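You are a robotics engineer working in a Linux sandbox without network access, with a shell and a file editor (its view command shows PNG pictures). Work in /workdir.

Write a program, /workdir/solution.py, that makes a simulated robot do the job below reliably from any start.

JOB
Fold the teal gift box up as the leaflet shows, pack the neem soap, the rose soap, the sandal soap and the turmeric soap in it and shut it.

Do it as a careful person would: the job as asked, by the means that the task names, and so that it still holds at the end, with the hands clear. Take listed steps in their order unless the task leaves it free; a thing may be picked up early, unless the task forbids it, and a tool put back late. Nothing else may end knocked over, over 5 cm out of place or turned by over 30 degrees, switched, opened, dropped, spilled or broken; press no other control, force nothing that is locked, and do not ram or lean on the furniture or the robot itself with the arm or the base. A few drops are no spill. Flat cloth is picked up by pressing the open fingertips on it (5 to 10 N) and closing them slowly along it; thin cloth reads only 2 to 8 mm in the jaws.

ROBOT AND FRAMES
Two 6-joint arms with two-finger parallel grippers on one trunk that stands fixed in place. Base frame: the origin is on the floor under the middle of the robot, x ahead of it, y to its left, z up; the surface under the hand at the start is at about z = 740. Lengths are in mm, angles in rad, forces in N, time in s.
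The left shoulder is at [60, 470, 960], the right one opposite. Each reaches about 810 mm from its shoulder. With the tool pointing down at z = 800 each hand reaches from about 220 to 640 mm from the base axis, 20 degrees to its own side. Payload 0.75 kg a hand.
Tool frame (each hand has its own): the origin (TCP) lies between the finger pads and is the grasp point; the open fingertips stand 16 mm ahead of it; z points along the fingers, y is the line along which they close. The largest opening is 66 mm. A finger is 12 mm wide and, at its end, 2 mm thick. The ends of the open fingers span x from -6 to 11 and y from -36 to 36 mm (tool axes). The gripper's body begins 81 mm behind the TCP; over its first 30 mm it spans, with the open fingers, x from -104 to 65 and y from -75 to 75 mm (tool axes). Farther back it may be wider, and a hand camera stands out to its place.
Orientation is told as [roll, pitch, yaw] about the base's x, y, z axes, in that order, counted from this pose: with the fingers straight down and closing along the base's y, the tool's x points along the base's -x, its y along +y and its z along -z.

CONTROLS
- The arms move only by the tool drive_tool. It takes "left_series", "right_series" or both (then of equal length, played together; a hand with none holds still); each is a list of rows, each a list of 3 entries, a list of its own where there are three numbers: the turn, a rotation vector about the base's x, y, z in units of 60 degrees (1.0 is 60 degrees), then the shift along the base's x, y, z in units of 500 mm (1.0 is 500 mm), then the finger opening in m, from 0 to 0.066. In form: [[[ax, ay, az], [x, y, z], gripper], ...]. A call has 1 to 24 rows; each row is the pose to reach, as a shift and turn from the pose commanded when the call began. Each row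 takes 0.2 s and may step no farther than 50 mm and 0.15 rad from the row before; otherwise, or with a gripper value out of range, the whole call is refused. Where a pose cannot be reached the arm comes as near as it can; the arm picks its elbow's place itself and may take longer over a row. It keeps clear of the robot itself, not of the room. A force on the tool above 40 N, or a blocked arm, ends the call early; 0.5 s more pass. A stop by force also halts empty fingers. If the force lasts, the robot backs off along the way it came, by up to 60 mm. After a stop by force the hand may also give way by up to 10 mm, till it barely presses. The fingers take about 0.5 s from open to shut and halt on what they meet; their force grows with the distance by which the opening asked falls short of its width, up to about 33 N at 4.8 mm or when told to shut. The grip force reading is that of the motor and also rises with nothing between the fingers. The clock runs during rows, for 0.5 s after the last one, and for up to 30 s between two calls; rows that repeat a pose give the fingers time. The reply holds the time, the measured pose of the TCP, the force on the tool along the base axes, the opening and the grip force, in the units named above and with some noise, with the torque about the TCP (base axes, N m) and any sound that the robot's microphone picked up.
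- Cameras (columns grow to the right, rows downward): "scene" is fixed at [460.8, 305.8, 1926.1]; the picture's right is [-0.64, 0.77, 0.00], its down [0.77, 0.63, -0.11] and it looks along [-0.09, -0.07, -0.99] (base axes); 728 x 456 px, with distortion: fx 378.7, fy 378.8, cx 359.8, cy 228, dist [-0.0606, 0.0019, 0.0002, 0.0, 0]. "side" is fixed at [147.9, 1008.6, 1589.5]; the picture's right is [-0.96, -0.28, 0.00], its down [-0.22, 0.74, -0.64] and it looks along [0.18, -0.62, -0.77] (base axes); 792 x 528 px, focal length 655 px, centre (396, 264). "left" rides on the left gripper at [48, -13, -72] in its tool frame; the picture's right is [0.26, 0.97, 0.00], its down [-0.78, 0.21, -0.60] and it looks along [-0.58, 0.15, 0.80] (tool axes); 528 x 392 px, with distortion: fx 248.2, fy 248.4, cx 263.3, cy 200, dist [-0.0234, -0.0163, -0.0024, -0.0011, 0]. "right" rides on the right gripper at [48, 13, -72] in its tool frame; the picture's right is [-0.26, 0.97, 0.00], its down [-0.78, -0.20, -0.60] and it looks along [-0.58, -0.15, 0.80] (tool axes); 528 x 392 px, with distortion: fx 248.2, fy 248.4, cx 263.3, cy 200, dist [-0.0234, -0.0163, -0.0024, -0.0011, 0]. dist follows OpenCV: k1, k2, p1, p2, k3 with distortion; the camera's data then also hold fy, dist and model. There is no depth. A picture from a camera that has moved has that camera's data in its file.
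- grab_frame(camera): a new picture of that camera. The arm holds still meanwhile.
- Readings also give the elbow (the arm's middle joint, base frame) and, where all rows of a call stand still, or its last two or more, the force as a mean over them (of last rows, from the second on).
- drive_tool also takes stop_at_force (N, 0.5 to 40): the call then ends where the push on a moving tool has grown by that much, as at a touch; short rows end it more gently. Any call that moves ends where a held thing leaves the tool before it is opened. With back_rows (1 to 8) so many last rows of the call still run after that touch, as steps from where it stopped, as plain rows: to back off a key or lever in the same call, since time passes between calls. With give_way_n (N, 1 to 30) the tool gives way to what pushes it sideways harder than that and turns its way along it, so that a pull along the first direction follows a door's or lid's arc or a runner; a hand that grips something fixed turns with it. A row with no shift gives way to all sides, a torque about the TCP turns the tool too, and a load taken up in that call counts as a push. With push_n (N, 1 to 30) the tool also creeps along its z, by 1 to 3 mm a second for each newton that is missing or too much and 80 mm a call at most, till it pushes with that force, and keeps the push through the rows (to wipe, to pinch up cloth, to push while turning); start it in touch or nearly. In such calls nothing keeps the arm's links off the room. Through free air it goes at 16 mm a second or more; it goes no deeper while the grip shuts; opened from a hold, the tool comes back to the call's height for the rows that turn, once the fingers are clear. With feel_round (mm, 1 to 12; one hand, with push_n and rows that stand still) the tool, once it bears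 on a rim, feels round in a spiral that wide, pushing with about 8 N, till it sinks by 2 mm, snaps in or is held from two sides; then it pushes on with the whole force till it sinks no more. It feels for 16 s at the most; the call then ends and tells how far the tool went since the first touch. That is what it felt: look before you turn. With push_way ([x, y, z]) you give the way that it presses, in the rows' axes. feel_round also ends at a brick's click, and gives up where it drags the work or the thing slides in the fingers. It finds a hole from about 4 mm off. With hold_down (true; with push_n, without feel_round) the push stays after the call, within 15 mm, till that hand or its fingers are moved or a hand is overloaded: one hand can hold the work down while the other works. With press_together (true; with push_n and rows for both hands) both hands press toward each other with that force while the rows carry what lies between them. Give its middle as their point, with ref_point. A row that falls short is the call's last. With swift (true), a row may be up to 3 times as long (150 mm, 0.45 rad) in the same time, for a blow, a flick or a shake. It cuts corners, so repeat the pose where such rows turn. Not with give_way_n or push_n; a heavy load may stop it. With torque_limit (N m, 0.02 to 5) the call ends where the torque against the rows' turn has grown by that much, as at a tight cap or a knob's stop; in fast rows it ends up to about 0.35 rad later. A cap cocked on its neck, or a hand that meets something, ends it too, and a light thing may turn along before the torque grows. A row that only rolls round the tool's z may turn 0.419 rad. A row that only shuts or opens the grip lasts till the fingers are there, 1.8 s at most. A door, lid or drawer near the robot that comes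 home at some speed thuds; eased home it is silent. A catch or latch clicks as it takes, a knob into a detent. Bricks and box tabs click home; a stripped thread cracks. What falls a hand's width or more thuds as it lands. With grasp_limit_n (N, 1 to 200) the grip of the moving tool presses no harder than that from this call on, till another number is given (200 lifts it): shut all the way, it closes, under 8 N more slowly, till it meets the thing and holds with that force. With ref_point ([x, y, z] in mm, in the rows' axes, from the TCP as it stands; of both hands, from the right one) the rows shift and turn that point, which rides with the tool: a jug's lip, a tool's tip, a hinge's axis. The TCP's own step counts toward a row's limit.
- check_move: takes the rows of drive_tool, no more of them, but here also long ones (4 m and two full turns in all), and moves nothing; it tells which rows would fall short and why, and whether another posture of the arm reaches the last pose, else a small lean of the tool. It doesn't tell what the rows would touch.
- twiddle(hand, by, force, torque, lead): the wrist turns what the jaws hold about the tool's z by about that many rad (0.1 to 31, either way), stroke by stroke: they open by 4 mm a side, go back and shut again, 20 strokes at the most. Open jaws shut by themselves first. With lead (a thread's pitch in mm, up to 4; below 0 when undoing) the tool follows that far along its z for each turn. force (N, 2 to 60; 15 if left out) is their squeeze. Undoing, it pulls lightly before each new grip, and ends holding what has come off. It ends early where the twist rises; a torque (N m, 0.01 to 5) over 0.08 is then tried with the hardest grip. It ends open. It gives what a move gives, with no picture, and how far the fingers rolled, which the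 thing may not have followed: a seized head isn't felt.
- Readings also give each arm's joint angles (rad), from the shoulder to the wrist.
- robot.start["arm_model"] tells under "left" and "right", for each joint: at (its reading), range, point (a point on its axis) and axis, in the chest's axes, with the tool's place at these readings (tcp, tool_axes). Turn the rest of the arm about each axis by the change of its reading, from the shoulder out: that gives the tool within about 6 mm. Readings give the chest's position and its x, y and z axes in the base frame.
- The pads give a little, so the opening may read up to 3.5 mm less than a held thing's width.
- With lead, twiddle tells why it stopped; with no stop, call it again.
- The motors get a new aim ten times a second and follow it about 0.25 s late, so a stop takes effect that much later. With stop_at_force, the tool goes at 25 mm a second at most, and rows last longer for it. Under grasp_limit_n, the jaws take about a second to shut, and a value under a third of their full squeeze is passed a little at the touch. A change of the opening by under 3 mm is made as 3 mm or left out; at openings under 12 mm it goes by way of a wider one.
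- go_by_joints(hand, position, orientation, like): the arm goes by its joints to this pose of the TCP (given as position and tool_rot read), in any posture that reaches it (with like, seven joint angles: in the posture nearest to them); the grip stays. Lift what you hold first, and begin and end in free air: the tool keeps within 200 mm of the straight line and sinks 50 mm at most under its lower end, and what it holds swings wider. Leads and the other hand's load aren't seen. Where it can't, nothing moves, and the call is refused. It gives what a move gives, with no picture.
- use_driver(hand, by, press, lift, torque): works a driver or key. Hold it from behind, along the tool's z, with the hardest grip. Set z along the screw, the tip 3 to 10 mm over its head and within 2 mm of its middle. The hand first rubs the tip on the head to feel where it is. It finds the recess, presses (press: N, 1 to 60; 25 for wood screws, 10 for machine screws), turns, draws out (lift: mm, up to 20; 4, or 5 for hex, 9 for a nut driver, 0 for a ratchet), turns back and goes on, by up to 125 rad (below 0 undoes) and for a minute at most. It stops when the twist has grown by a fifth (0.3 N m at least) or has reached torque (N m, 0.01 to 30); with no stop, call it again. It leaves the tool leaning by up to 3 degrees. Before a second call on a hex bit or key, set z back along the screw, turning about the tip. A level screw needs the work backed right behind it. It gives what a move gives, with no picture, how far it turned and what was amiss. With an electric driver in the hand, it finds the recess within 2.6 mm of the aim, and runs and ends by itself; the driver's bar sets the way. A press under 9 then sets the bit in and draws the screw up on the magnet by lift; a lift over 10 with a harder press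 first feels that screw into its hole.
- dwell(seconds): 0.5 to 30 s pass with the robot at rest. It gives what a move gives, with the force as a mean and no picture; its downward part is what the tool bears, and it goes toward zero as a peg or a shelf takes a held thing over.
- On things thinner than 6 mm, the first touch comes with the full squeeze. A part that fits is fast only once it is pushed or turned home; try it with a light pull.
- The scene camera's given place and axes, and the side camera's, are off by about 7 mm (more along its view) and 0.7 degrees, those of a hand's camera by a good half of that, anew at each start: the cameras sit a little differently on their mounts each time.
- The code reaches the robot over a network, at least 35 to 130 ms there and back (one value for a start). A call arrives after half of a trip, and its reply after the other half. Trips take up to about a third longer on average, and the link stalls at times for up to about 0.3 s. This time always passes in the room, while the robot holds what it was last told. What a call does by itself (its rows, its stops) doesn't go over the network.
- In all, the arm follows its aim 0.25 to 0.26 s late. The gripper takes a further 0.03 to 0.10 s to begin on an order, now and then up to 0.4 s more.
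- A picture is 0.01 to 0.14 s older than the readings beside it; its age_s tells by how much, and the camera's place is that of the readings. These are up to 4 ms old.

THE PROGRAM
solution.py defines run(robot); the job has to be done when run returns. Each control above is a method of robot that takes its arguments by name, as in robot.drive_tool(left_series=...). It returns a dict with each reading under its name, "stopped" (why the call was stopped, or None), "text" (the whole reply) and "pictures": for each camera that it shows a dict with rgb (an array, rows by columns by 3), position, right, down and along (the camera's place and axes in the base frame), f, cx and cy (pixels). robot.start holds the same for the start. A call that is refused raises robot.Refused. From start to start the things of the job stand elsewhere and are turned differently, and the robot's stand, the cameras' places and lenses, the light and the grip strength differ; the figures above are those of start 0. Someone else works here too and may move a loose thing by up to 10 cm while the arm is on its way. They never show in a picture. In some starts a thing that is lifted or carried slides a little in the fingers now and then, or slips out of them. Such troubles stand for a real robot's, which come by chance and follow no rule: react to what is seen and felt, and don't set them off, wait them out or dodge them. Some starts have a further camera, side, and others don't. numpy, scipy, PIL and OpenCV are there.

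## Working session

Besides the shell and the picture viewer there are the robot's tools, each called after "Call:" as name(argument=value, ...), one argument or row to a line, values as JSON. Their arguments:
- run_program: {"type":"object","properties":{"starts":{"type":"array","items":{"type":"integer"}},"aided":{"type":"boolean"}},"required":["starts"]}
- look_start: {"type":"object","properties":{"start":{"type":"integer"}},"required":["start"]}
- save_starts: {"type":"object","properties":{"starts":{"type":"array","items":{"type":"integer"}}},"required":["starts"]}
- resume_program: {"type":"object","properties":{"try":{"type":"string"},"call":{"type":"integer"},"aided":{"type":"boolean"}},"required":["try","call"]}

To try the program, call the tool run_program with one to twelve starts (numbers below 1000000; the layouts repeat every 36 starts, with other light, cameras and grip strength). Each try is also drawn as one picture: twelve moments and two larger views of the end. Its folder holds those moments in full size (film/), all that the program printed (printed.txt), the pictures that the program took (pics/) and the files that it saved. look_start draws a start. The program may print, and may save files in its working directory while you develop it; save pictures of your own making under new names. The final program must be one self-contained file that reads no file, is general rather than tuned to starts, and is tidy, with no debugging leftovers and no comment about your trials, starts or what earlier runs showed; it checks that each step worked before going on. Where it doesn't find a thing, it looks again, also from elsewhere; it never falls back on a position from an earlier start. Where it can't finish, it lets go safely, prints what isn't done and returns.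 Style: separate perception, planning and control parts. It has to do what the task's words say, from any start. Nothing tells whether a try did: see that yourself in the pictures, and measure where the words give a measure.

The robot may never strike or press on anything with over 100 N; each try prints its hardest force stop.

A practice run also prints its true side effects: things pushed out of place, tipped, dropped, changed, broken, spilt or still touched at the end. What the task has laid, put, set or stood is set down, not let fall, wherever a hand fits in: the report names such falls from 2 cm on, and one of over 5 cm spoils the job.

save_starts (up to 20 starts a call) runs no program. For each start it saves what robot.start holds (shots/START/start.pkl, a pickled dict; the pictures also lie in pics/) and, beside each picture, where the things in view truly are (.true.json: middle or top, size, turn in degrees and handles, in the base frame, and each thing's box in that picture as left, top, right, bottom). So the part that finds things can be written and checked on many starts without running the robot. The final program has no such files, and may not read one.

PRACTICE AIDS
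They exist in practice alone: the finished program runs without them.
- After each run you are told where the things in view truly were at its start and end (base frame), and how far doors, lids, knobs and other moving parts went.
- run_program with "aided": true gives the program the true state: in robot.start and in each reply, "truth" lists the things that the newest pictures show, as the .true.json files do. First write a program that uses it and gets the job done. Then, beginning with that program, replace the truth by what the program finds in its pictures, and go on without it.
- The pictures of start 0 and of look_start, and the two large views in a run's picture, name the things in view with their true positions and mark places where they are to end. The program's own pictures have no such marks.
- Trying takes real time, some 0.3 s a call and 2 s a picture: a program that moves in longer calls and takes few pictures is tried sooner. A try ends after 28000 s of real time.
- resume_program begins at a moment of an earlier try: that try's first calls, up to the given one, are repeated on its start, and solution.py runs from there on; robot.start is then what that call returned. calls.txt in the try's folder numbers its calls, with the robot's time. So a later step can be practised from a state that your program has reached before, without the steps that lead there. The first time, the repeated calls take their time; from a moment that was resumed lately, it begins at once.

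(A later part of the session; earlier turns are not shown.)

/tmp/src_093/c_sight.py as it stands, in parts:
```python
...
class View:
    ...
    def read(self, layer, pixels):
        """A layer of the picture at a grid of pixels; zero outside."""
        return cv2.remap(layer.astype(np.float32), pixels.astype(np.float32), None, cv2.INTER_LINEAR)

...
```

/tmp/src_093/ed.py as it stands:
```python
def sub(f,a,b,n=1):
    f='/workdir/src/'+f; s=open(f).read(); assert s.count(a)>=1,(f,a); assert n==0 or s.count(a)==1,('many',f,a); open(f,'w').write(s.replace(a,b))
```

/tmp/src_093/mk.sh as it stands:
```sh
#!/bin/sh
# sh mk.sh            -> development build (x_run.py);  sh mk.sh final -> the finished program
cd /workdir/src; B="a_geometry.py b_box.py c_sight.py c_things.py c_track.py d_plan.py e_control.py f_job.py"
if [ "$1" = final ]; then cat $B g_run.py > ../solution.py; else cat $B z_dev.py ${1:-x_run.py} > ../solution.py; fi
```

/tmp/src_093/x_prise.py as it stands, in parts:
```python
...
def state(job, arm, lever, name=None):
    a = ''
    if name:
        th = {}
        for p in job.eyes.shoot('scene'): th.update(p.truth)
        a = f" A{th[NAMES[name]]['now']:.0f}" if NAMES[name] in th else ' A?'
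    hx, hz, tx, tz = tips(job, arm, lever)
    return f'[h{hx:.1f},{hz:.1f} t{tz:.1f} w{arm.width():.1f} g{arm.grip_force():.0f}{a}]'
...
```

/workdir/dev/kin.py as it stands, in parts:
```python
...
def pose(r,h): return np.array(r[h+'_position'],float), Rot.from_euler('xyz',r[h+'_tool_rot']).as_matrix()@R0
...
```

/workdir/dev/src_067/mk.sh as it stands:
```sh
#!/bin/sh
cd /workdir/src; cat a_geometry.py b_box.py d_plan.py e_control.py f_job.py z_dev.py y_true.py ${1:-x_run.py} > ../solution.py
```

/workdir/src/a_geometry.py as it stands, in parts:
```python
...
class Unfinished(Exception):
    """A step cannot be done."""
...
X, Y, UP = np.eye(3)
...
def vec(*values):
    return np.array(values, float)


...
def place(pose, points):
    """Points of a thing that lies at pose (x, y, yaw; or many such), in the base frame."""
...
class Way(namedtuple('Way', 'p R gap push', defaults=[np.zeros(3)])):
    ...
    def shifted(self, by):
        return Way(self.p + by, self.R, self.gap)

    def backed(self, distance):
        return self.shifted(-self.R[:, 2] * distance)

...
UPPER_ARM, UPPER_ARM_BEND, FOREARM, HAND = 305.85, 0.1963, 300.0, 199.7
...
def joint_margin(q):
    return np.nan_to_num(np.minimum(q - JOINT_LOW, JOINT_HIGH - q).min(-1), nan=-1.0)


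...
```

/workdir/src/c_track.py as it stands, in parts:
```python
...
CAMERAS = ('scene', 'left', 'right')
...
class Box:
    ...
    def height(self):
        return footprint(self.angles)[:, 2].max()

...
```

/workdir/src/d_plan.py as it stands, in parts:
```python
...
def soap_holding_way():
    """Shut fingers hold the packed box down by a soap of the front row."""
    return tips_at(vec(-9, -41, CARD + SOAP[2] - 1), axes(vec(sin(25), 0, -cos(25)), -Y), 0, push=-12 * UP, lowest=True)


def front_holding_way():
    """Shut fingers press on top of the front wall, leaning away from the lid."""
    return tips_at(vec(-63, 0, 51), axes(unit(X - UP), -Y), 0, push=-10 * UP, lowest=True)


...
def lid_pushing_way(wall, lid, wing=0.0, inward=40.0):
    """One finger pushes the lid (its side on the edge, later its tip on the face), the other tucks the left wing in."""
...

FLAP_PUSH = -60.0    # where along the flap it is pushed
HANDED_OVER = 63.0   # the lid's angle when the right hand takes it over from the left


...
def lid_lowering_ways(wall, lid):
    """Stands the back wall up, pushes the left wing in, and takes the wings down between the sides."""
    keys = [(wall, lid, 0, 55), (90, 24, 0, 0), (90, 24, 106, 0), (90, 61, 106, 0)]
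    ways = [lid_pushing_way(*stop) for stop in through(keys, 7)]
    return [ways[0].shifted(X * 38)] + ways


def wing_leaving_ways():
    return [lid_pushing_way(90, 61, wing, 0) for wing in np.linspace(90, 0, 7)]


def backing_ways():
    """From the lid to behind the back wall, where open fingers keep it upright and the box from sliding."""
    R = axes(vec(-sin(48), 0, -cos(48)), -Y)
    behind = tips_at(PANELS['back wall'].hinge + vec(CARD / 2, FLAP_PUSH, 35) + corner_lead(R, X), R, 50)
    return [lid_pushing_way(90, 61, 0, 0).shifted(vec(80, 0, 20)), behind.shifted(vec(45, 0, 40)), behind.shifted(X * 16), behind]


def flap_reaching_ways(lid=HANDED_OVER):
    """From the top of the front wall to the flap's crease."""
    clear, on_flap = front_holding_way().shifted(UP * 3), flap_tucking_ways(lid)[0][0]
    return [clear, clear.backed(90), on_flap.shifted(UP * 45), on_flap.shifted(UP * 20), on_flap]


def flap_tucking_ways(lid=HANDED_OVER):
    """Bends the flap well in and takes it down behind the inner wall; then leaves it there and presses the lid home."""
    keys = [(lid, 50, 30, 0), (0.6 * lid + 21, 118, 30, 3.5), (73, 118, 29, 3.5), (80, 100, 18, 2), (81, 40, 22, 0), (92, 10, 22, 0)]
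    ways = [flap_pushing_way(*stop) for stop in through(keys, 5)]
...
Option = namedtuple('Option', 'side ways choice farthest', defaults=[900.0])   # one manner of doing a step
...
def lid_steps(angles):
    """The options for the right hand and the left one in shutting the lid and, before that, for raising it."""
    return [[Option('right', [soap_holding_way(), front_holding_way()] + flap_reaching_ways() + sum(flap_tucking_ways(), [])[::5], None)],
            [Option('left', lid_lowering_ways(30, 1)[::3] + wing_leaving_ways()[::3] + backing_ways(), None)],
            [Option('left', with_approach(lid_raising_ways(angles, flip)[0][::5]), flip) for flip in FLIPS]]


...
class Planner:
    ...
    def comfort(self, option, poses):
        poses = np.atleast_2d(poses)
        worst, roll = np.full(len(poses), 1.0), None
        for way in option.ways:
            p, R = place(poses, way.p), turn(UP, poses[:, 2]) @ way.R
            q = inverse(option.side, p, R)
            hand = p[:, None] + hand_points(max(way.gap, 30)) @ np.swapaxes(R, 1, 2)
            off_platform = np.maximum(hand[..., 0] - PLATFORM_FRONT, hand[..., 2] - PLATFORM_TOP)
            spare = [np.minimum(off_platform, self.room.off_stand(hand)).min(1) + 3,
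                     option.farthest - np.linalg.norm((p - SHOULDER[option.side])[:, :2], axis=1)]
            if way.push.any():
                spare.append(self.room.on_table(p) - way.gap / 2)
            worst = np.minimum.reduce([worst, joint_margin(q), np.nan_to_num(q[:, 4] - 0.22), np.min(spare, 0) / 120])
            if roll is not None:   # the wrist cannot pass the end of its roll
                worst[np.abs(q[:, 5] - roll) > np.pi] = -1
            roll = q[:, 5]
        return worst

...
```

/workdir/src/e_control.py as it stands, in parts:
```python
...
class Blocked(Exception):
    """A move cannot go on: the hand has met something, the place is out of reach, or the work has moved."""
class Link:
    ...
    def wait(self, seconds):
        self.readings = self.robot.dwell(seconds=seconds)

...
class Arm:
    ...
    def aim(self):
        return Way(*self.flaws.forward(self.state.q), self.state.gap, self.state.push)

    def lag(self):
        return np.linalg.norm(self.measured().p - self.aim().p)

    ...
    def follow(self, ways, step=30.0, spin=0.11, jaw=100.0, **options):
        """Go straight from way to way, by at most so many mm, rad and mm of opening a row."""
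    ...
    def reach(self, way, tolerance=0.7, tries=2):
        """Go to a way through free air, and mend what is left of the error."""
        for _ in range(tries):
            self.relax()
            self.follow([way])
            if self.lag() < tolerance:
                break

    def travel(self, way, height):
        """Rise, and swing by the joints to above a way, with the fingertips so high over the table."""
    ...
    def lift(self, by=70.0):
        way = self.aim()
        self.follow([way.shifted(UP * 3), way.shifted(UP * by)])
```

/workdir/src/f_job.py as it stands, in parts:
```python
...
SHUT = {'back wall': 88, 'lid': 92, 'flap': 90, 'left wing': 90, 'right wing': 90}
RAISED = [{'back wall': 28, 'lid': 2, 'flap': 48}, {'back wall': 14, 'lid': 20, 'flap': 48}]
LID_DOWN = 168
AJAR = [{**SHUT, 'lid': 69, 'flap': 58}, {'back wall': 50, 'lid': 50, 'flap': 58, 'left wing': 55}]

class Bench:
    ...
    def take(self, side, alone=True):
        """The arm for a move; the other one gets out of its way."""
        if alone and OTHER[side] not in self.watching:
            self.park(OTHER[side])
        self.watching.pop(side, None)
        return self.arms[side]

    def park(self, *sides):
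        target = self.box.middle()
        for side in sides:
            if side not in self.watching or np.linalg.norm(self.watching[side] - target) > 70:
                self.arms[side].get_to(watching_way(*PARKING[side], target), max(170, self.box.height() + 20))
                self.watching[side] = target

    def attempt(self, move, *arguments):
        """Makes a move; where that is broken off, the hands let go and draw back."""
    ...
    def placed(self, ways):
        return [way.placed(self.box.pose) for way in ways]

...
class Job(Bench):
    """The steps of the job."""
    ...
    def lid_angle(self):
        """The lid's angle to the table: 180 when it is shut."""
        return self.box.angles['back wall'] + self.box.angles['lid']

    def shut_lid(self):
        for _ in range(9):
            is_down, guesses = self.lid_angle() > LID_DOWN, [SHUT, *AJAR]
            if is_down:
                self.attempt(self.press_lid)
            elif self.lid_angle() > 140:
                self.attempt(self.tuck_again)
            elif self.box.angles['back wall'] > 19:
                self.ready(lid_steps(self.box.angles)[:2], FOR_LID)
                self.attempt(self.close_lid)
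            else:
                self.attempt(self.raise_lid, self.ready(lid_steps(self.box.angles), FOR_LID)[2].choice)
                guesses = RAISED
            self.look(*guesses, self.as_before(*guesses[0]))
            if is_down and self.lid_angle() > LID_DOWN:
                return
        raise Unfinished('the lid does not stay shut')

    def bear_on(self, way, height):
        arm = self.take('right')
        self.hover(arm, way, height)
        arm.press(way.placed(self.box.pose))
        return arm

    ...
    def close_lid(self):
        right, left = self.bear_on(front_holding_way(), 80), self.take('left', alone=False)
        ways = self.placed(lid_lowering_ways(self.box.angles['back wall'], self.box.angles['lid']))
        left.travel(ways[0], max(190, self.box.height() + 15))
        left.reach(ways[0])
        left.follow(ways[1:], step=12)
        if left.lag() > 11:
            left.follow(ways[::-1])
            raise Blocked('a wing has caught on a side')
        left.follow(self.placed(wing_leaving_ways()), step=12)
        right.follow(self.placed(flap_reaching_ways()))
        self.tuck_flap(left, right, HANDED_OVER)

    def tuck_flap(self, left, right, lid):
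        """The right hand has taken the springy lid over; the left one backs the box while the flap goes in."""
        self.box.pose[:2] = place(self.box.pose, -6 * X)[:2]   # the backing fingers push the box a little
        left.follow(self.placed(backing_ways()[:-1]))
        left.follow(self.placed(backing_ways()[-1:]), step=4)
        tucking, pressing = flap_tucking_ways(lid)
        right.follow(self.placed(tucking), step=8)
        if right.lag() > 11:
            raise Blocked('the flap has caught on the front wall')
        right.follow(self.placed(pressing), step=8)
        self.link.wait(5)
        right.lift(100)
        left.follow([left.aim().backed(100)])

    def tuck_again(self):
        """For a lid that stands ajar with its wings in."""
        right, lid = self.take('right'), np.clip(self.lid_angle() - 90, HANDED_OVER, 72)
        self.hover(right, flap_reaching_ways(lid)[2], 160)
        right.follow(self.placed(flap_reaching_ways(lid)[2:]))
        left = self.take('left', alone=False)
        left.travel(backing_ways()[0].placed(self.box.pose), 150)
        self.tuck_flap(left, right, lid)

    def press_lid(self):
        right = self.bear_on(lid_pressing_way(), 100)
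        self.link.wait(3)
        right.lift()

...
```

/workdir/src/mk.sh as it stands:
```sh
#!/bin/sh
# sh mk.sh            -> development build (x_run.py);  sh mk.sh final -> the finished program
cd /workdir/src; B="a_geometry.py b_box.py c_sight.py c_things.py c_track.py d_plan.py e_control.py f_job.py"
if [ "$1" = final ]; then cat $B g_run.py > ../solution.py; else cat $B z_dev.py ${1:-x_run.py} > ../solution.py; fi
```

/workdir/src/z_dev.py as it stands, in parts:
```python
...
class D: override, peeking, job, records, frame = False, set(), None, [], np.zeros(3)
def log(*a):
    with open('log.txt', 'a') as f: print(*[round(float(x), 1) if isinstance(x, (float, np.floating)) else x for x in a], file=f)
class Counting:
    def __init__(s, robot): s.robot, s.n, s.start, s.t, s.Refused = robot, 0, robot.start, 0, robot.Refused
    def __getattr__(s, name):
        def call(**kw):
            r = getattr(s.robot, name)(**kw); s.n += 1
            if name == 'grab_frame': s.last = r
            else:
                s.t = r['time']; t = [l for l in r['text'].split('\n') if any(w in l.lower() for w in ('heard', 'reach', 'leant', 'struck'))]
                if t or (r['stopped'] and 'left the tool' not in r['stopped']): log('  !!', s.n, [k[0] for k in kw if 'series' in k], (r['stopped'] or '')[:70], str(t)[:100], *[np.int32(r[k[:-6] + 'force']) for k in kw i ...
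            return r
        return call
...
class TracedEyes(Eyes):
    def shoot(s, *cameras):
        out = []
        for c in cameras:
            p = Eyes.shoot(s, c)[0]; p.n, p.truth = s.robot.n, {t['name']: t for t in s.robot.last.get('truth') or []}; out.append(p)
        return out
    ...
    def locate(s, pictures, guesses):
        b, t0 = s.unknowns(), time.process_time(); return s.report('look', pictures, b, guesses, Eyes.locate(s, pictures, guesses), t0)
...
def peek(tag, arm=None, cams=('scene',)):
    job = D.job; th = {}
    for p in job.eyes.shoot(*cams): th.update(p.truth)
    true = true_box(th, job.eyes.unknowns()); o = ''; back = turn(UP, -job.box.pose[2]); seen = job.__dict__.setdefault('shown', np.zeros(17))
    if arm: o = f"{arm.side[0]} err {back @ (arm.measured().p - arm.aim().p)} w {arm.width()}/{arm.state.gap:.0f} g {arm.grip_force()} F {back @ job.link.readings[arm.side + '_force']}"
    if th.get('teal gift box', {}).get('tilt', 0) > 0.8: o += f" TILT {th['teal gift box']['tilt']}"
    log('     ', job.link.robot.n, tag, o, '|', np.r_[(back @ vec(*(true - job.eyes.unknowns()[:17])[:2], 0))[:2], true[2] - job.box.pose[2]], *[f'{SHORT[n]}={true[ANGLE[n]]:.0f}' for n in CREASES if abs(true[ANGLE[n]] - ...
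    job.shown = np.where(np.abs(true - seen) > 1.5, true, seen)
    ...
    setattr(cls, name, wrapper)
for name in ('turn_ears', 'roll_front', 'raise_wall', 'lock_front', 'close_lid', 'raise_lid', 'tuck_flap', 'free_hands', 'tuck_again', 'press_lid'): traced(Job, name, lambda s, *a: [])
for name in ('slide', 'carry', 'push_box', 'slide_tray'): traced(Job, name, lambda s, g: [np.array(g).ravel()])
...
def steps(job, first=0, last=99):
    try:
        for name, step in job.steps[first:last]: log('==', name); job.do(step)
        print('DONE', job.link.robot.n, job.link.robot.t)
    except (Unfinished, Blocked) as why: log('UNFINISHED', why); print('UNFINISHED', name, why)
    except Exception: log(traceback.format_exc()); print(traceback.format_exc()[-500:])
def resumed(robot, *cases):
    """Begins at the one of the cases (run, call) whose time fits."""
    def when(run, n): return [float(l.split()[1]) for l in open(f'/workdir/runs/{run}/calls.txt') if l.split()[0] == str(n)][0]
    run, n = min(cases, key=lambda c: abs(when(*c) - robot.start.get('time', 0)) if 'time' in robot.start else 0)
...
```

```bash
cd /workdir/src; PYTHONPATH=. python3 - <<'EOF'
from ed import sub
s=open('f_job.py').read()
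a=s.index("        left.follow(self.placed(wing_leaving_ways()), step=12)"); b=s.index("    def press_lid(self):")
s=s[:a]+'''        left.follow(self.placed(wing_leaving_ways()), step=12)
        right.follow(self.placed(front_leaving_ways()))
        self.park('right')
        if not (self.eyes.locate(self.eyes.shoot(*CAMERAS), [HALF_DOWN]) and self.wings_are_in()):
            raise Blocked('the wings have not gone in')
        self.tuck_flap()

    def tuck_flap(self):
        """The right hand takes the springy lid over; the left one backs the box while the flap goes in."""
        right, left = self.take('right', alone=False), self.take('left', alone=False)
        tucking, pressing = flap_tucking_ways(self.lid_angle() - 90)
        beside, above, on_flap = self.placed(flap_reaching_ways(tucking[0]))
        right.travel(beside, 160)
        right.reach(above)
        right.follow([on_flap])
        self.box.pose[:2] = place(self.box.pose, -6 * X)[:2]   # the backing fingers push the box a little
        over, beyond, near, behind = self.placed(backing_ways())
        left.travel(over, 110)
        left.follow([beyond])
        left.reach(near)
        left.follow([behind], step=4)
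        right.follow(self.placed(tucking), step=8)
        if right.lag() > 11:
            raise Blocked('the flap has caught on the front wall')
        right.follow(self.placed(pressing), step=8)
        self.link.wait(5)
        right.lift(100)
        left.follow([left.aim().backed(100)])

'''+s[b:]
open('f_job.py','w').write(s)
sub('f_job.py', '''            elif self.lid_angle() > 140:
                self.attempt(self.tuck_again)
''', '''            elif self.wings_are_in():
                self.attempt(self.tuck_flap)
''')
sub('f_job.py', '''    def shut_lid(self):
''', '''    def wings_are_in(self):
        return self.lid_angle() > 140 and min(self.box.angles['left wing'], self.box.angles['right wing']) > 68

    def shut_lid(self):
''')
sub('f_job.py', "LID_DOWN = 168\n", "HALF_DOWN = {**SHUT, 'back wall': 90, 'lid': 61, 'flap': 50}\nLID_DOWN = 168\n")
sub('d_plan.py', '''def flap_reaching_ways(lid=HANDED_OVER):
    """From the top of the front wall to the flap's crease."""
    clear, on_flap = front_holding_way().shifted(UP * 3), flap_tucking_ways(lid)[0][0]
    return [clear, clear.backed(90), on_flap.shifted(UP * 45), on_flap.shifted(UP * 20), on_flap]


def flap_tucking_ways(lid=HANDED_OVER):
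    """Bends the flap well in and takes it down behind the inner wall; then leaves it there and presses the lid home."""
''', '''def front_leaving_ways():
    """From the top of the front wall out from under the flap."""
    clear = front_holding_way().shifted(UP * 3)
    return [clear, clear.backed(80)]


def flap_reaching_ways(on_flap):
    """Down to the flap's crease from the side away from the left hand."""
    return [on_flap.shifted(vec(-25, -35, 55)), on_flap.shifted(UP * 20), on_flap]


def flap_tucking_ways(lid):
    """Bends the flap well in and takes it down behind the inner wall; then leaves it there and presses the lid home."""
    lid = np.clip(lid, 63, 72)
''')
sub('d_plan.py', '''FLAP_PUSH = -60.0    # where along the flap it is pushed
HANDED_OVER = 63.0   # the lid's angle when the right hand takes it over from the left
''', '''FLAP_PUSH = -60.0   # where along the flap it is pushed
''')
sub('d_plan.py', '''    return [[Option('right', [soap_holding_way(), front_holding_way()] + flap_reaching_ways() + sum(flap_tucking_ways(), [])[::5], None)],''',
'''    tucking = sum(flap_tucking_ways(61), [])[::5]
    return [[Option('right', [soap_holding_way(), *front_leaving_ways(), *flap_reaching_ways(tucking[0]), *tucking], None)],''')
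sub('z_dev.py', "'tuck_again', ", "")
sub('z_dev.py', '''                if t or (r['stopped'] and''', '''                if r['stopped'] and s.before:
                    held = [k for k in ('left', 'right') if k + '_series' not in kw and D.job.arms[k].state.push.any()]
                    if held: log('   stop', s.n, r['stopped'][:60], 'holder F', np.int32(s.before[held[0] + '_force']), '->', np.int32(r[held[0] + '_force'])); s.spy = held[0]
                elif s.spy: log('   again', s.n, [k[0] + str(len(v)) for k, v in kw.items() if 'series' in k], np.int32(r[s.spy + '_force'])); s.spy = None
                s.before = r
                if t or (r['stopped'] and''')
sub('z_dev.py', "class Counting:\n", "class Counting:\n    before = spy = None\n")
EOF
cat > x_lid.py <<'EOF'
TRIES = [0]
def close_lid(self):
    right, left = self.bear_on(front_holding_way(), 80), self.take('left', alone=False)
    peek('holder', right)
    ways = self.placed(lid_lowering_ways(self.box.angles['back wall'], self.box.angles['lid']))
    left.travel(ways[0], max(190, self.box.height() + 15))
    left.reach(ways[0])
    TRIES[0] += 1
    cuts = (1, 99) if TRIES[0] == 1 else (1, 2, 4, 6, 9, 13, 16, 18, 20, 23)
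    for a, b in zip(cuts, cuts[1:]):
        left.follow(ways[a:b], step=12); peek(f'low{b}', left, CAMERAS)
    peek('holder', right)
    left.follow(self.placed(wing_leaving_ways()), step=12)
    right.follow(self.placed(front_leaving_ways()))
    self.park('right')
    if not (self.eyes.locate(self.eyes.shoot(*CAMERAS), [HALF_DOWN]) and self.wings_are_in()):
        raise Blocked('the wings have not gone in')
    if TRIES[0] == 1:
        left.follow(self.placed([lid_pushing_way(90, l, 0, 0) for l in (68, 75, 82)]), step=12); self.link.wait(5); peek('pushed', left, CAMERAS)
        raise Blocked('on purpose')
    if TRIES[0] == 4: raise Unfinished('enough')
    self.tuck_flap()
Job.close_lid = close_lid
D.peeking = {'tuck_flap'}
def run(robot):
    job = resumed(robot, ('096_start25', 665), ('096_start27', 692), ('096_start18', 641))
    steps(job, 6, 7)
EOF
sh mk.sh final; python3 mock.py 3 33; sh mk.sh x_lid.py
```

```text
MOCK close close_lid right [385. -75. 876.] [16. 99.]
3 444 1138 head 1262 0.42 carry_soap T680,-200 s320,70,3 P B B c370,-50,30 P B B c350,0,90 T T c340,-60,95 P B B R c350,-10,112 P B B B c340,-10,72 P B P B T490,-240 R C p372,88,72 T560,-85 ok
MOCK close close_lid right [427. -13. 870.] [18. 99.]
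33 459 1186 head 1247 0.22 close_lid T680,-200 s340,80,4 P B B c370,-50,30 P B B c350,0,90 T T c340,-60,95 P B B R c350,-10,112 P B B B c340,-10,72 P B P B c310,0,90 T460,-200 c370,40,80 R C p388,142,80 T375,-87 ok
```

```bash
cd /workdir/src; sh mk.sh final; python3 - <<'EOF'
G={}; exec(open('/workdir/solution.py').read(),G)
import numpy as np
np.set_printoptions(precision=2,suppress=True,linewidth=200)
vec=G['vec']
for pose in ((370,40,80),(400,-10,90),(360,20,95),(340,-10,72),(330,30,90)):
    print(pose)
    for opts in G['lid_steps']({**dict.fromkeys(G['CREASES'],0.),'flap':50})[:2]:
        o=opts[0]; qs=np.array([G['inverse'](o.side,w.placed(vec(*pose)).p,w.placed(vec(*pose)).R) for w in o.ways])
        print('  ',o.side,qs[:,2]-.196)
EOF
```

```text
(370, 40, 80)
   right [1.05 1.68 1.87 0.12 0.25 0.33 0.33 1.1  1.37 1.3  0.92 0.85]
   left [1.9  1.84 1.71 1.65 1.66 1.55 1.55 1.62 1.68 1.67 1.52 1.75 1.47 1.42 1.4 ]
(400, -10, 90)
   right [1.05 1.61 1.74  nan 0.36 0.42 0.42 1.03 1.24 1.19 0.89 0.83]
   left [1.9  1.74 1.5  1.35 1.31 1.14 1.09 1.16 1.24 1.28 1.17 1.51 1.47 1.39 1.35]
(360, 20, 95)
   right [1.03 1.6  1.73  nan 0.31 0.38 0.38 1.02 1.23 1.18 0.87 0.81]
   left [2.17 1.98 1.71 1.55 1.48 1.31 1.24 1.28 1.36 1.44 1.39 1.71 1.8  1.72 1.68]
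(340, -10, 72)
   right [1.44 1.98 2.16 0.98 0.98 1.01 1.01 1.5  1.73 1.67 1.36 1.31]
   left [1.76 1.71 1.59 1.54 1.56 1.45 1.47 1.55 1.61 1.58 1.4  1.63 1.29 1.25 1.22]
(330, 30, 90)
   right [1.16 1.73 1.88 0.44 0.56 0.6  0.6  1.18 1.4  1.34 1.03 0.97]
   left [2.21 2.05 1.81 1.67 1.61 1.46 1.41 1.45 1.52 1.58 1.53 1.82 1.83 1.76 1.73]
```

```bash
cd /workdir/src; PYTHONPATH=. python3 - <<'EOF'
from ed import sub
sub('d_plan.py', "on_flap.shifted(vec(-25, -35, 55))", "on_flap.shifted(vec(-50, 0, 35))")
sub('d_plan.py', '"""Down to the flap\'s crease from the side away from the left hand."""', '"""To the flap\'s crease from the front."""')
sub('d_plan.py', '''            worst = np.minimum.reduce([worst, joint_margin(q), np.nan_to_num(q[:, 4] - 0.22), np.min(spare, 0) / 120])
''', '''            bent = np.nan_to_num(np.minimum(q[:, 2] - UPPER_ARM_BEND, q[:, 4]) - 0.22)   # elbow and wrist are not to be straight
            worst = np.minimum.reduce([worst, joint_margin(q), bent, np.min(spare, 0) / 120])
''')
sub('f_job.py', "beside, above, on_flap =", "before, above, on_flap =")
sub('f_job.py', "right.travel(beside, 160)", "right.travel(before, self.box.height() + 20)")
EOF
sh mk.sh final; (python3 mock.py 3 33 27 > /tmp/a.txt 2>&1 &  python3 mock.py 18 25 12 > /tmp/b.txt 2>&1; wait); cat /tmp/a.txt /tmp/b.txt; sh mk.sh x_lid.py
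```

```text
MOCK close close_lid right [387. -72. 872.] [17. 99.]
3 444 1138 head 1262 0.42 carry_soap T680,-200 s320,70,3 P B B c370,-50,30 P B B c350,0,90 T T c340,-60,95 P B B R c350,-10,112 P B B B c340,-10,72 P B P B T490,-240 R C p372,88,72 T560,-85 ok
MOCK close close_lid right [404.  -3. 872.] [17. 99.]
MOCK close close_lid right [404.  -4. 845.] [18. 99.]
33 459 1187 head 1247 0.36 close_lid T680,-200 s340,80,4 P B B c370,-50,30 P B B c350,0,90 T T c340,-60,95 P B B R c350,-10,112 P B B B c340,-10,72 P B P B c310,0,90 T460,-200 c340,40,90 R C p340,154,90 T375,-87 ok
27 450 1144 head 1247 0.42 carry_soap T630,-230 s320,70,5 P B B c370,-50,25 P B B c350,0,90 T T c340,-60,95 P B B R c350,-10,112 P B B B c340,-10,72 P B P B T500,-260 c400,-20,90 R C p400,104,90 T413,-131 ok
MOCK blocked close_lid a wing has caught on a side [390. -30. 105.]
18 438 1102 head 1247 0.42 carry_soap T540,-290 s320,70,2 P B B c370,-50,25 P B B c350,0,90 T T c340,-60,95 P B B R c350,-10,112 P B B B c340,-10,72 P B P B T520,-310 c390,-30,105 R p351,114,105 T399,-121 ok
MOCK close close_lid right [461. -59. 872.] [18. 99.]
25 425 1094 head 0 0.42 carry_soap T400,-370 P B B c370,-50,25 P B B c350,0,90 T T c340,-60,95 P B B R c350,-10,112 P B B B c340,-10,72 P B P B c400,-10,85 R C T373,-306 ok
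MOCK close close_lid right [424. -23. 872.] [18. 99.]
12 446 1147 head 0 0.42 carry_soap T570,-280 s340,100,19 P B B c370,-50,25 P B B c350,0,90 T T c340,-60,95 P B B R c350,-10,112 P B B B c340,-10,72 P B P B T520,-310 c360,20,90 R C p360,84,90 T442,-158 ok
```

Call:
resume_program(
  try="096_start27",
  call=692,
  aided=true,
)

```text
start 27: the program ran to its end; ended at 2051 s after 519 calls; force stops 0; side effects: soap dish was pushed out of place; picture: runs/101_start27/film.png
truly, at the start (base frame, mm): teal gift box middle [310.0, 192.0, 741.0], turned -85.0 degrees; neem soap middle [394.0, -195.0, 754.0], turned 115.0 degrees; teal gift box inside top [312.0, 192.0, 743.0], turned -85.0 degrees; rose soap middle [472.0, -163.0, 754.0], turned 110.0 degrees; sandal soap middle [355.0, -98.0, 754.0], turned 108.0 degrees; turmeric soap middle [433.0, -67.0, 754.0], turned 114.0 degrees; guest soap tray middle [413.0, -131.0, 747.0], turned 22.0 degrees; teal gift box right side middle [322.0, 66.0, 741.0], turned to 0.0 degrees (shut 90.0, open 0.0); teal gift box right back ear middle [412.0, 75.0, 741.0], turned to 0.0 degrees (shut 90.0, open 0.0); teal gift box back wall middle [400.0, 200.0, 741.0], turned to -0.0 degrees (shut 90.0, open 0.0); teal gift box right front ear middle [230.0, 58.0, 741.0], turned to -0.0 degrees (shut 90.0, open 0.0); teal gift box front wall middle [220.0, 183.0, 741.0], turned to -0.0 degrees (shut 90.0, open 0.0); teal gift box wall top middle [192.0, 180.0, 741.0], turned to -0.0 degrees (shut 90.0, open 0.0); teal gift box inner wall middle [166.0, 178.0, 741.0], turned to -0.0 degrees (shut 90.0, open 0.0); teal gift box right lid wing middle [499.0, 94.0, 741.0], turned to 0.0 degrees (shut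 90.0, open 0.0); teal gift box lid middle [485.0, 208.0, 741.0], turned to -0.0 degrees (shut 90.0, open 0.0)
truly, at the end (base frame, mm): teal gift box middle [397.0, -16.0, 741.0], turned -12.0 degrees; neem soap middle [352.0, -21.0, 753.0], turned 167.0 degrees; teal gift box inside top [398.0, -14.0, 743.0], turned -12.0 degrees; rose soap middle [435.0, -42.0, 753.0], turned -12.0 degrees; sandal soap middle [363.0, 29.0, 753.0], turned 167.0 degrees; turmeric soap middle [444.0, 7.0, 753.0], turned 161.0 degrees; guest soap tray middle [491.0, -278.0, 747.0], turned 22.0 degrees; teal gift box wall top middle [384.0, -78.0, 789.0], turned to 94.9 degrees (shut 90.0, open 0.0); teal gift box front wall middle [383.0, -81.0, 766.0], turned to 89.4 degrees (shut 90.0, open 0.0); teal gift box inner wall middle [384.0, -74.0, 765.0], turned to 84.3 degrees (shut 90.0, open 0.0); teal gift box left lid wing middle [304.0, 92.0, 842.0], turned to 9.9 degrees (shut 90.0, open 0.0); teal gift box right side middle [496.0, -38.0, 766.0], turned to 91.5 degrees (shut 90.0, open 0.0); teal gift box lid flap middle [414.0, 60.0, 920.0], turned to -3.9 degrees (shut 90.0, open 0.0); teal gift box right lid wing middle [507.0, 32.0, 840.0], turned to 89.6 degrees (shut 90.0, open 0.0); teal gift box lid middle [416.0, 71.0, 839.0], turned to 48.0 degrees (shut 90.0, open 0.0)
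truly, parts that move: teal gift box right side turns from 90 (shut) to 0 (open) degrees: 0 at the start, 0 to 91.7 on the way, 91.5 at the end; teal gift box right back ear turns from 90 (shut) to 0 (open) degrees: 0 at the start, 0 to 89.4 on the way, 88.2 at the end; teal gift box back wall turns from 90 (shut) to 0 (open) degrees: -0 at the start, -0 to 90.5 on the way, 69.8 at the end; teal gift box right front ear turns from 90 (shut) to 0 (open) degrees: -0 at the start, -0 to -0 on the way, -0 at the end; teal gift box front wall turns from 90 (shut) to 0 (open) degrees: -0 at the start, -0 to 90.5 on the way, 89.4 at the end; teal gift box wall top turns from 90 (shut) to 0 (open) degrees: -0 at the start, -0 to 94.9 on the way, 94.9 at the end; teal gift box inner wall turns from 90 (shut) to 0 (open) degrees: -0 at the start, -0 to 88.3 on the way, 84.3 at the end; teal gift box right lid wing turns from 90 (shut) to 0 (open) degrees: 0 at the start, 0 to 91.9 on the way, 89.6 at the end
UNFINISHED shutting the lid the lid does not stay shut
```

```bash
cd /workdir; for r in runs/101_*; do echo $r; cat $r/log.txt | cut -c1-160; done
```

```text
runs/101_start27
resumed 096_start27 692
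== shutting the lid
      699 holder r err [ 2. -2. -2.] w 0.0/0 g 4.9 F [-2.  5. 12.] | [-4. -1. -1.] fw=89 wt=91 iw=88 bw=30 ls=89 lbe=86 rs=90 rbe=86
      707 low99 l err [-2. -1.  2.] w 44.4/44 g 2.6 F [-5.  1.  6.] | [-7. -1.  1.] bw=90 l=58 f=51 lbe=90 lw=104 rw=92
      708 holder r err [ 1. -3. -3.] w 0.0/0 g 5.1 F [-1.  1. 13.] | [-7. -1.  1.]
715 t1496 look [397 -15  91] e [-1.2  0.8  0.1] 141/9  fw=93(89) wt=86(92) bw=87(90) l=61(57) f=36(49) ls=92(89) lbe=81(90) lw=94(87) rw=90 1.5s
      720 pushed l err [-3. -5.  5.] w 65.5/65 g 0.0 F [12.  4.  4.] | [-6. -1.  2.] l=77 f=49 lfe=90 lw=88
  free_hands
726 t1512 look [396 -20  93] e [-1.9  0.3  0.3] 233/0  fw=88(89) wt=85(92) bw=52 l=41(44) f=48(49) lw=57(55) rw=90(92) 4.0s
      733 holder r err [-2. -0.  0.] w 0.0/0 g 2.5 F [-1.  4. 17.] | [-0. -2. -0.] bw=50 l=44 lbe=86
      740 low2 l err [-0.  1.  2.] w 65.5/65 g 0.0 F [13.  9. -1.] | [-0. -2. -0.] lw=55
      744 low4 l err [-2. -1.  3.] w 65.5/65 g 0.0 F [14.  8. -1.] | [-0. -2. -0.] bw=58 l=45
      748 low6 l err [-0. -0.  2.] w 65.5/65 g 0.0 F [15.  8. -1.] | [-0. -2. -0.] bw=62 l=48
      752 low9 l err [ 2. -0.  2.] w 65.6/65 g 0.2 F [16.  6. -0.] | [-0. -2. -0.] bw=69 l=53 lbe=88
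      756 low13 l err [1. 1. 4.] w 61.6/62 g 0.1 F [17.  6.  0.] | [-0. -2. -0.]
      760 low16 l err [-3. 11.  7.] w 46.6/46 g 1.7 F [23. 10.  3.] | [-0. -2. -0.] l=55 ls=92 lw=76
   stop 761 stopped in row 2 (left hand): the held thing left the tool;  holder F [-1  0 16] -> [ 0 -1  2]
   again 762 ['r2'] [6 1 8]
      766 low18 l err [-3. -1. 12.] w 45.8/46 g 1.0 F [-5.  0.  7.] | [-4. -8. -1.] l=59 lw=56
      770 low20 l err [-2. -3. 19.] w 46.6/45 g 2.1 F [ 1.  1. 14.] | [-4. -8. -1.] bw=74
      774 low23 l err [-7. -3. 33.] w 46.9/44 g 9.7 F [-4.  3. 21.] | [-5. -8. -1.] bw=79 l=61 lw=50
      775 holder r err [-3.  1. -2.] w 0.0/0 g 2.5 F [-2. -2.  9.] | [-5. -8. -1.]
782 t1566 look [377 -13  85] e [-28.    3.8   0.1] 76/132 UNSOUND wt=85(92) bw=91(84) l=55(69) f=46(40) lbe=81(89) lw=90(-6) rbe=84(89) rw=90(92) 7.6s
  free_hands
787 t1578 look [405 -14  84] e [0.3 1.9 0.5] 255/1  fw=84(89) wt=86(92) bw=54 l=39(43) f=47(43) lw=8(10) rw=101(92) 4.2s
      794 holder r err [ 2. -2. -1.] w 0.0/0 g 0.1 F [-5.  4. 12.] | [-2.  0. -1.] bw=50 l=43 rbe=88
      801 low2 l err [ 4.  0. -0.] w 65.4/65 g 0.0 F [10. 11.  1.] | [-2.  0. -1.] f=43 lw=10
      805 low4 l err [ 3. -1.  0.] w 65.4/65 g 0.2 F [ 3.  2. -4.] | [-2.  0. -1.] bw=56
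      809 low6 l err [ 1. -2.  1.] w 65.5/65 g 0.0 F [ 7.  5. -3.] | [-2.  0. -1.] bw=62 l=48
      813 low9 l err [ 3. -3.  0.] w 65.5/65 g 0.1 F [13.  9.  1.] | [-2.  0. -1.] bw=69 l=53
      817 low13 l err [ 3. -0. -0.] w 62.6/62 g 0.2 F [15.  8. -0.] | [-2.  0. -1.] bw=75 l=57 lw=23
      821 low16 l err [ 3. -0.  1.] w 45.8/46 g 0.1 F [16.  7.  1.] | [-2.  0. -1.] bw=78 l=60
      825 low18 l err [ 2. -3.  2.] w 45.8/46 g 0.1 F [15.  7.  2.] | [-2.  0. -1.] bw=82 l=64
      829 low20 l err [ 4. -3.  5.] w 45.4/45 g 0.1 F [ 1.  1. 11.] | [-2.  0. -1.] l=69
      833 low23 l err [ 4. -7. 26.] w 42.6/44 g 0.0 F [12. 10. 31.] | [nan nan nan] wt=94 iw=86 f=37
      834 holder r err [-2. -8. -2.] w 0.0/0 g 0.0 F [-10.  -1.  11.] | [nan nan nan]
841 t1630 look [404 -15  87] e [-3.7  3.3  0.9] 110/52  wt=86(94) iw=90(85) bw=86(83) l=61(66) f=27(40) ls=96(92) lbe=81(89) lw=33(22) rs=85(92) rfe=20 rw=72(90
  free_hands
846 t1637 look [407 -17  87] e [-1.   2.9  0.5] 222/0  fw=84(89) wt=86(94) iw=90(85) bw=53 l=41(44) f=27(41) lw=24(22) rs=91(92) rfe=108 rw=95(90) 4.3s
      853 holder r err [-1.  0. -0.] w 0.0/0 g 6.6 F [-0.  2. 16.] | [-3. -1. -1.] bw=50 l=44 rw=90
      860 low2 l err [-0. -1. -1.] w 66.0/65 g 0.0 F [13. 12. -1.] | [-3. -1. -1.] f=41
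      864 low4 l err [ 0. -2. -2.] w 66.0/65 g 0.1 F [ 0. -0. -6.] | [-3. -1. -1.] bw=57
      868 low6 l err [-0. -0. -2.] w 66.0/65 g 0.0 F [13. 10. -0.] | [-3. -1. -1.] bw=62 l=48
      872 low9 l err [-0. -1. -1.] w 66.0/65 g 0.1 F [14.  8.  0.] | [-3. -1. -1.] bw=70 l=53
      876 low13 l err [-1. -1. -1.] w 63.1/62 g 0.7 F [15.  9.  0.] | [-3. -1. -1.] bw=75 l=58 lw=24
      880 low16 l err [-1. -1.  0.] w 46.2/46 g 0.1 F [17.  9.  0.] | [-3. -1. -1.] bw=79 l=60 lw=22
      884 low18 l err [-1. -3.  1.] w 46.1/46 g 0.0 F [17.  6.  3.] | [-3. -1. -1.] bw=83 l=64
      888 low20 l err [ 0. -3.  4.] w 45.6/45 g 0.1 F [1. 0. 9.] | [-3. -1. -1.] l=70 f=38
      892 low23 l err [-2. -4.  9.] w 41.8/44 g 0.0 F [-3. -3. 10.] | [nan nan nan] bw=86 l=80 f=-6 lw=5
      893 holder r err [-7. -7. -5.] w 0.0/0 g 7.3 F [-4. -4. 12.] | [nan nan nan]
900 t1689 look [399  -8  92] e [-1.   1.5  0.2] 138/1  wt=86(95) iw=90(85) bw=88(84) l=63(68) f=0(-2) lbe=81(89) lw=17(16) rw=90(90) 8.0s
  free_hands
905 t1702 look [400  -9  92] e [-0.5  0.3 -0.2] 166/42  wt=80(95) iw=90(85) bw=48 l=58(46) f=0(-2) lw=-7(16) rw=100 3.6s
  carry [400.   0.  80.]
   pinch 2.0 27.9
916 t1727 look [399   0  80] e [-0.1  0.8 -0.1] 253/6  wt=80(95) iw=90(85) l=44(46) lw=15(16) 1.6s
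      923 holder r err [-1. -3.  0.] w 0.0/0 g 4.6 F [-1. -1. 15.] | [-1. -0.  0.] bw=50 l=46 ls=90
      930 low2 l err [1. 2. 2.] w 65.9/65 g 0.0 F [10. 12. -0.] | [-1. -0.  0.] f=-2 lw=16
      934 low4 l err [ 2.  2. -0.] w 65.9/65 g 0.0 F [-11. -15.  -3.] | [-1. -0.  0.] bw=56
      938 low6 l err [ 3.  2. -1.] w 65.9/65 g 0.1 F [-12. -15.  -2.] | [-1. -0.  0.] bw=61 l=50
      942 low9 l err [ 4.  2. -2.] w 65.9/65 g 0.6 F [ -8. -10.   0.] | [-1. -0.  0.] bw=67 l=56
      946 low13 l err [0. 3. 1.] w 62.2/62 g 0.2 F [14. 10.  0.] | [-1. -0.  0.] bw=73 l=58 lw=26
      950 low16 l err [1. 4. 2.] w 46.6/46 g 0.6 F [15. 10. -0.] | [-1. -2. -0.] bw=78 lw=22
      954 low18 l err [1. 4. 1.] w 46.6/46 g 0.4 F [10.  6.  3.] | [-1. -2. -0.] l=64
      958 low20 l err [2. 1. 2.] w 46.3/45 g 0.1 F [-2. -2.  6.] | [-1. -2. -0.] bw=84 l=71 lw=18
      962 low23 l err [0. 1. 4.] w 42.8/44 g 0.0 F [-4. -1.  9.] | [-1. -2. -0.] bw=87 l=82 f=-31 lw=2
      963 holder r err [ 0. -3. -0.] w 0.0/0 g 4.2 F [-0. -1. 16.] | [nan nan nan]
970 t1777 look [365   6  82] e [-35.3   6.2   1.3] 70/77 UNSOUND wt=80(95) iw=90(84) bw=85(84) l=64(67) f=4(-5) ls=120(90) lbe=81(89) lw=178(18) rs=39(92) rfe=4
  free_hands
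975 t1790 look [399   0  80] e [-1.1  1.6 -0.1] 211/3  wt=80(95) iw=90(84) bw=53 l=43(46) f=-4(-3) lw=19(18) rw=100(90) 3.9s
      982 holder r err [ 1.  2. -0.] w 0.0/0 g 21.3 F [-3.  1. 17.] | [-1. -1.  0.] bw=50 l=46
      989 low2 l err [-1.  0. -4.] w 65.3/65 g 0.1 F [10. 12. -0.] | [-1. -1.  0.] f=-3 lw=18
      993 low4 l err [-0. -1. -7.] w 65.3/65 g 0.1 F [-10. -15.  -2.] | [-1. -1.  0.] bw=57 l=48
      997 low6 l err [ 0. -1. -7.] w 65.3/65 g 0.1 F [-11. -15.  -3.] | [-1. -1.  0.] bw=61 l=52
      1001 low9 l err [-0.  1. -5.] w 65.4/65 g 0.1 F [ 1. -0. -2.] | [-5. -1.  0.] bw=67 l=56
      1005 low13 l err [-4.  2. -4.] w 61.4/62 g 0.4 F [14.  9.  0.] | [-5. -1.  0.] bw=72 l=58 lw=34
      1009 low16 l err [-5.  8. -3.] w 46.1/46 g 1.3 F [15. 11.  1.] | [-5. -3. -0.] bw=79 l=60 lw=24
      1013 low18 l err [-2.  0. -2.] w 45.8/46 g 0.0 F [11.  6.  3.] | [-5. -3. -0.] l=66
      1017 low20 l err [-1. -1. -1.] w 45.7/45 g 0.1 F [-3. -2.  6.] | [-5. -3. -0.] bw=85 l=72 lw=17
      1021 low23 l err [-3. -1.  2.] w 42.1/44 g 0.1 F [-0. -0.  9.] | [nan nan nan] bw=86 l=83 f=-39 lw=0
      1022 holder r err [ 1.  2. -2.] w 0.0/0 g 21.8 F [ 1. -1. 13.] | [nan nan nan]
1029 t1843 look [364   1  81] e [-36.3   6.6   1.3] 67/67 UNSOUND wt=80(95) iw=90(84) bw=90(84) l=56(69) f=1(-6) ls=125(90) lbe=81(89) lw=180(10) rs=37(92) rfe=
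  free_hands
1034 t1856 look [400  -4  80] e [-0.6  0.8  0.1] 268/4  wt=81(95) iw=90(84) bw=53 l=44(48) f=-4(-4) lw=11(10) rw=101(90) 3.9s
      1041 holder r err [0. 1. 0.] w 0.0/0 g 2.4 F [ 2.  1. 17.] | [-1. -1. -0.] bw=50 l=48
      1048 low2 l err [3. 1. 2.] w 65.3/65 g 0.1 F [ 9. 13. -1.] | [-1. -1. -0.] f=-4 lw=10
      1052 low4 l err [ 3.  1. -3.] w 65.3/65 g 0.1 F [-12. -15.  -3.] | [-1. -1. -0.] bw=56
      1056 low6 l err [ 3.  2. -3.] w 65.4/65 g 0.1 F [-11. -14.  -1.] | [-1. -1. -0.] bw=60 l=52
      1060 low9 l err [ 4. -1. -2.] w 65.4/65 g 0.6 F [-5. -7. -2.] | [-1. -1. -0.] bw=66 l=56
      1064 low13 l err [ 2.  2. -0.] w 61.6/62 g 0.5 F [14. 10.  0.] | [-1. -1. -0.] bw=71 l=58 lw=35
      1068 low16 l err [-0.  7. -0.] w 46.8/46 g 1.4 F [16. 13.  2.] | [-3. -7. -1.] bw=77 lw=41
      1072 low18 l err [1. 3. 3.] w 46.6/46 g 0.4 F [2. 3. 5.] | [-3. -7. -1.] bw=82 l=63 lw=24
      1076 low20 l err [4. 0. 3.] w 46.2/45 g 0.1 F [-3. -2.  6.] | [-3. -7. -1.] bw=84 l=70 lw=20
      1080 low23 l err [ 2. -0.  7.] w 42.8/44 g 0.0 F [-1. -0.  9.] | [-3. -7. -1.] bw=86 l=81 f=-26 lw=4
      1081 holder r err [-0.  1. -0.] w 0.0/0 g 2.6 F [ 1.  0. 16.] | [nan nan nan]
1088 t1908 look [368   0  80] e [-38.2   7.2   1.4] 52/140 UNSOUND wt=81(95) iw=90(84) bw=90(84) l=54(67) f=3(-6) ls=112(90) lbe=81(89) lw=175(10) rw=30(90) 9.0
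  free_hands
1093 t1921 look [404  -8  79] e [-0.7  0.9  0.3] 266/3  wt=79(95) iw=90(84) bw=52 l=45(48) f=-1(-4) lw=11(10) rw=100(90) 3.8s
      1100 holder r err [-1. -0.  0.] w 0.0/0 g 9.0 F [-1. -2. 15.] | [-1. -1. -0.] bw=50 l=48
      1107 low2 l err [ 1.  0. -1.] w 65.8/65 g 0.0 F [12. 14. -1.] | [-1. -1. -0.] f=-4 lw=10
      1111 low4 l err [ 2.  1. -6.] w 65.8/65 g 0.0 F [-11. -16.  -3.] | [-1. -1. -0.] bw=56 l=49
      1115 low6 l err [ 2. -0. -4.] w 65.8/65 g 0.1 F [-11. -14.  -2.] | [-1. -1. -0.] bw=60 l=52
      1119 low9 l err [ 2. -2. -4.] w 65.8/65 g 0.2 F [-12. -14.  -1.] | [-1. -1. -0.] bw=67 l=58
      1123 low13 l err [-0.  0. -1.] w 63.0/62 g 0.5 F [14. 11.  1.] | [-1. -1. -0.] bw=73 lw=32
      1127 low16 l err [-0.  3. -1.] w 46.9/46 g 0.9 F [14. 12.  1.] | [-0. -4. -1.] bw=79 l=61 lw=22
      1131 low18 l err [ 1. -2.  0.] w 46.6/46 g 0.2 F [ 1. -0.  5.] | [-0. -4. -1.] l=65
      1135 low20 l err [ 2. -3.  2.] w 46.6/45 g 0.1 F [-3. -1.  6.] | [-0. -4. -1.] bw=85 l=72 lw=18
      1139 low23 l err [ 1. -2.  4.] w 43.0/44 g 0.1 F [-3. -2.  9.] | [-0. -4. -1.] bw=86 l=82 f=-31 lw=2
      1140 holder r err [ 0. -0. -0.] w 0.0/0 g 8.8 F [ 0.  0. 15.] | [nan nan nan]
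1147 t1973 look [375  -1  79] e [-33.1   7.8   1.4] 44/117 UNSOUND wt=79(95) iw=90(84) bw=94(84) l=48(68) f=-0(-5) ls=115(90) lbe=81(89) lw=180(18) rw=32(90) 8.
  free_hands
1152 t1986 look [407  -7  78] e [-0.8  1.4  0.2] 225/6  wt=79(95) iw=90(84) bw=54 l=44(48) f=-5(-4) lw=17(18) rw=98(90) 3.7s
      1159 holder r err [ 1. -2. -2.] w 0.0/0 g 0.0 F [-6.  6. 13.] | [-5. -1. -0.] bw=50 l=48
      1166 low2 l err [-1. -1. -1.] w 65.4/65 g 0.0 F [10. 15. -0.] | [-5. -1. -0.] f=-4 lw=18
      1170 low4 l err [-2. -1. -4.] w 65.4/65 g 0.0 F [-10. -16.  -2.] | [-5. -1. -0.] bw=56 l=49
      1174 low6 l err [-0. -1. -4.] w 65.4/65 g 0.0 F [-11. -16.  -3.] | [-5. -1. -0.] bw=60 l=52
      1178 low9 l err [-1. -2. -4.] w 65.4/65 g 0.5 F [-11. -13.  -2.] | [-5. -1. -0.] bw=66 l=57
      1182 low13 l err [-2.  0. -1.] w 62.6/62 g 0.5 F [14. 12.  1.] | [-5. -1. -0.] bw=72 l=58 lw=32
      1186 low16 l err [-3.  2. -1.] w 46.7/46 g 0.8 F [14. 13. -0.] | [-6. -3. -1.] bw=79 l=60 lw=22
      1190 low18 l err [-1. -2. -2.] w 46.4/46 g 0.1 F [-2. -1.  5.] | [-6. -3. -1.] l=65
      1194 low20 l err [-1. -3. -1.] w 46.4/45 g 0.1 F [-2. -2.  6.] | [-6. -3. -1.] bw=85 l=72 lw=17
      1198 low23 l err [-1. -3.  3.] w 43.0/44 g 0.0 F [-1. -0. 11.] | [nan nan nan] bw=86 l=83 f=-39 lw=0
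      1199 holder r err [ 0. -3. -2.] w 0.0/0 g 0.6 F [-2.  2. 13.] | [nan nan nan]
1206 t2038 look [374  -4  78] e [-35.5  10.    1. ] 67/62 UNSOUND wt=79(95) iw=90(84) bw=91(84) l=55(68) f=4(-6) ls=122(90) lfe=95 lbe=81(89) lw=177(10) rs=33(9
  free_hands
1211 t2051 look [409 -13  77] e [-0.   0.8  0.4] 280/5  wt=80(95) iw=90(84) bw=53 l=45(48) f=-5(-4) lw=8(10) rw=97(90) 3.9s
UNFINISHED the lid does not stay shut
```

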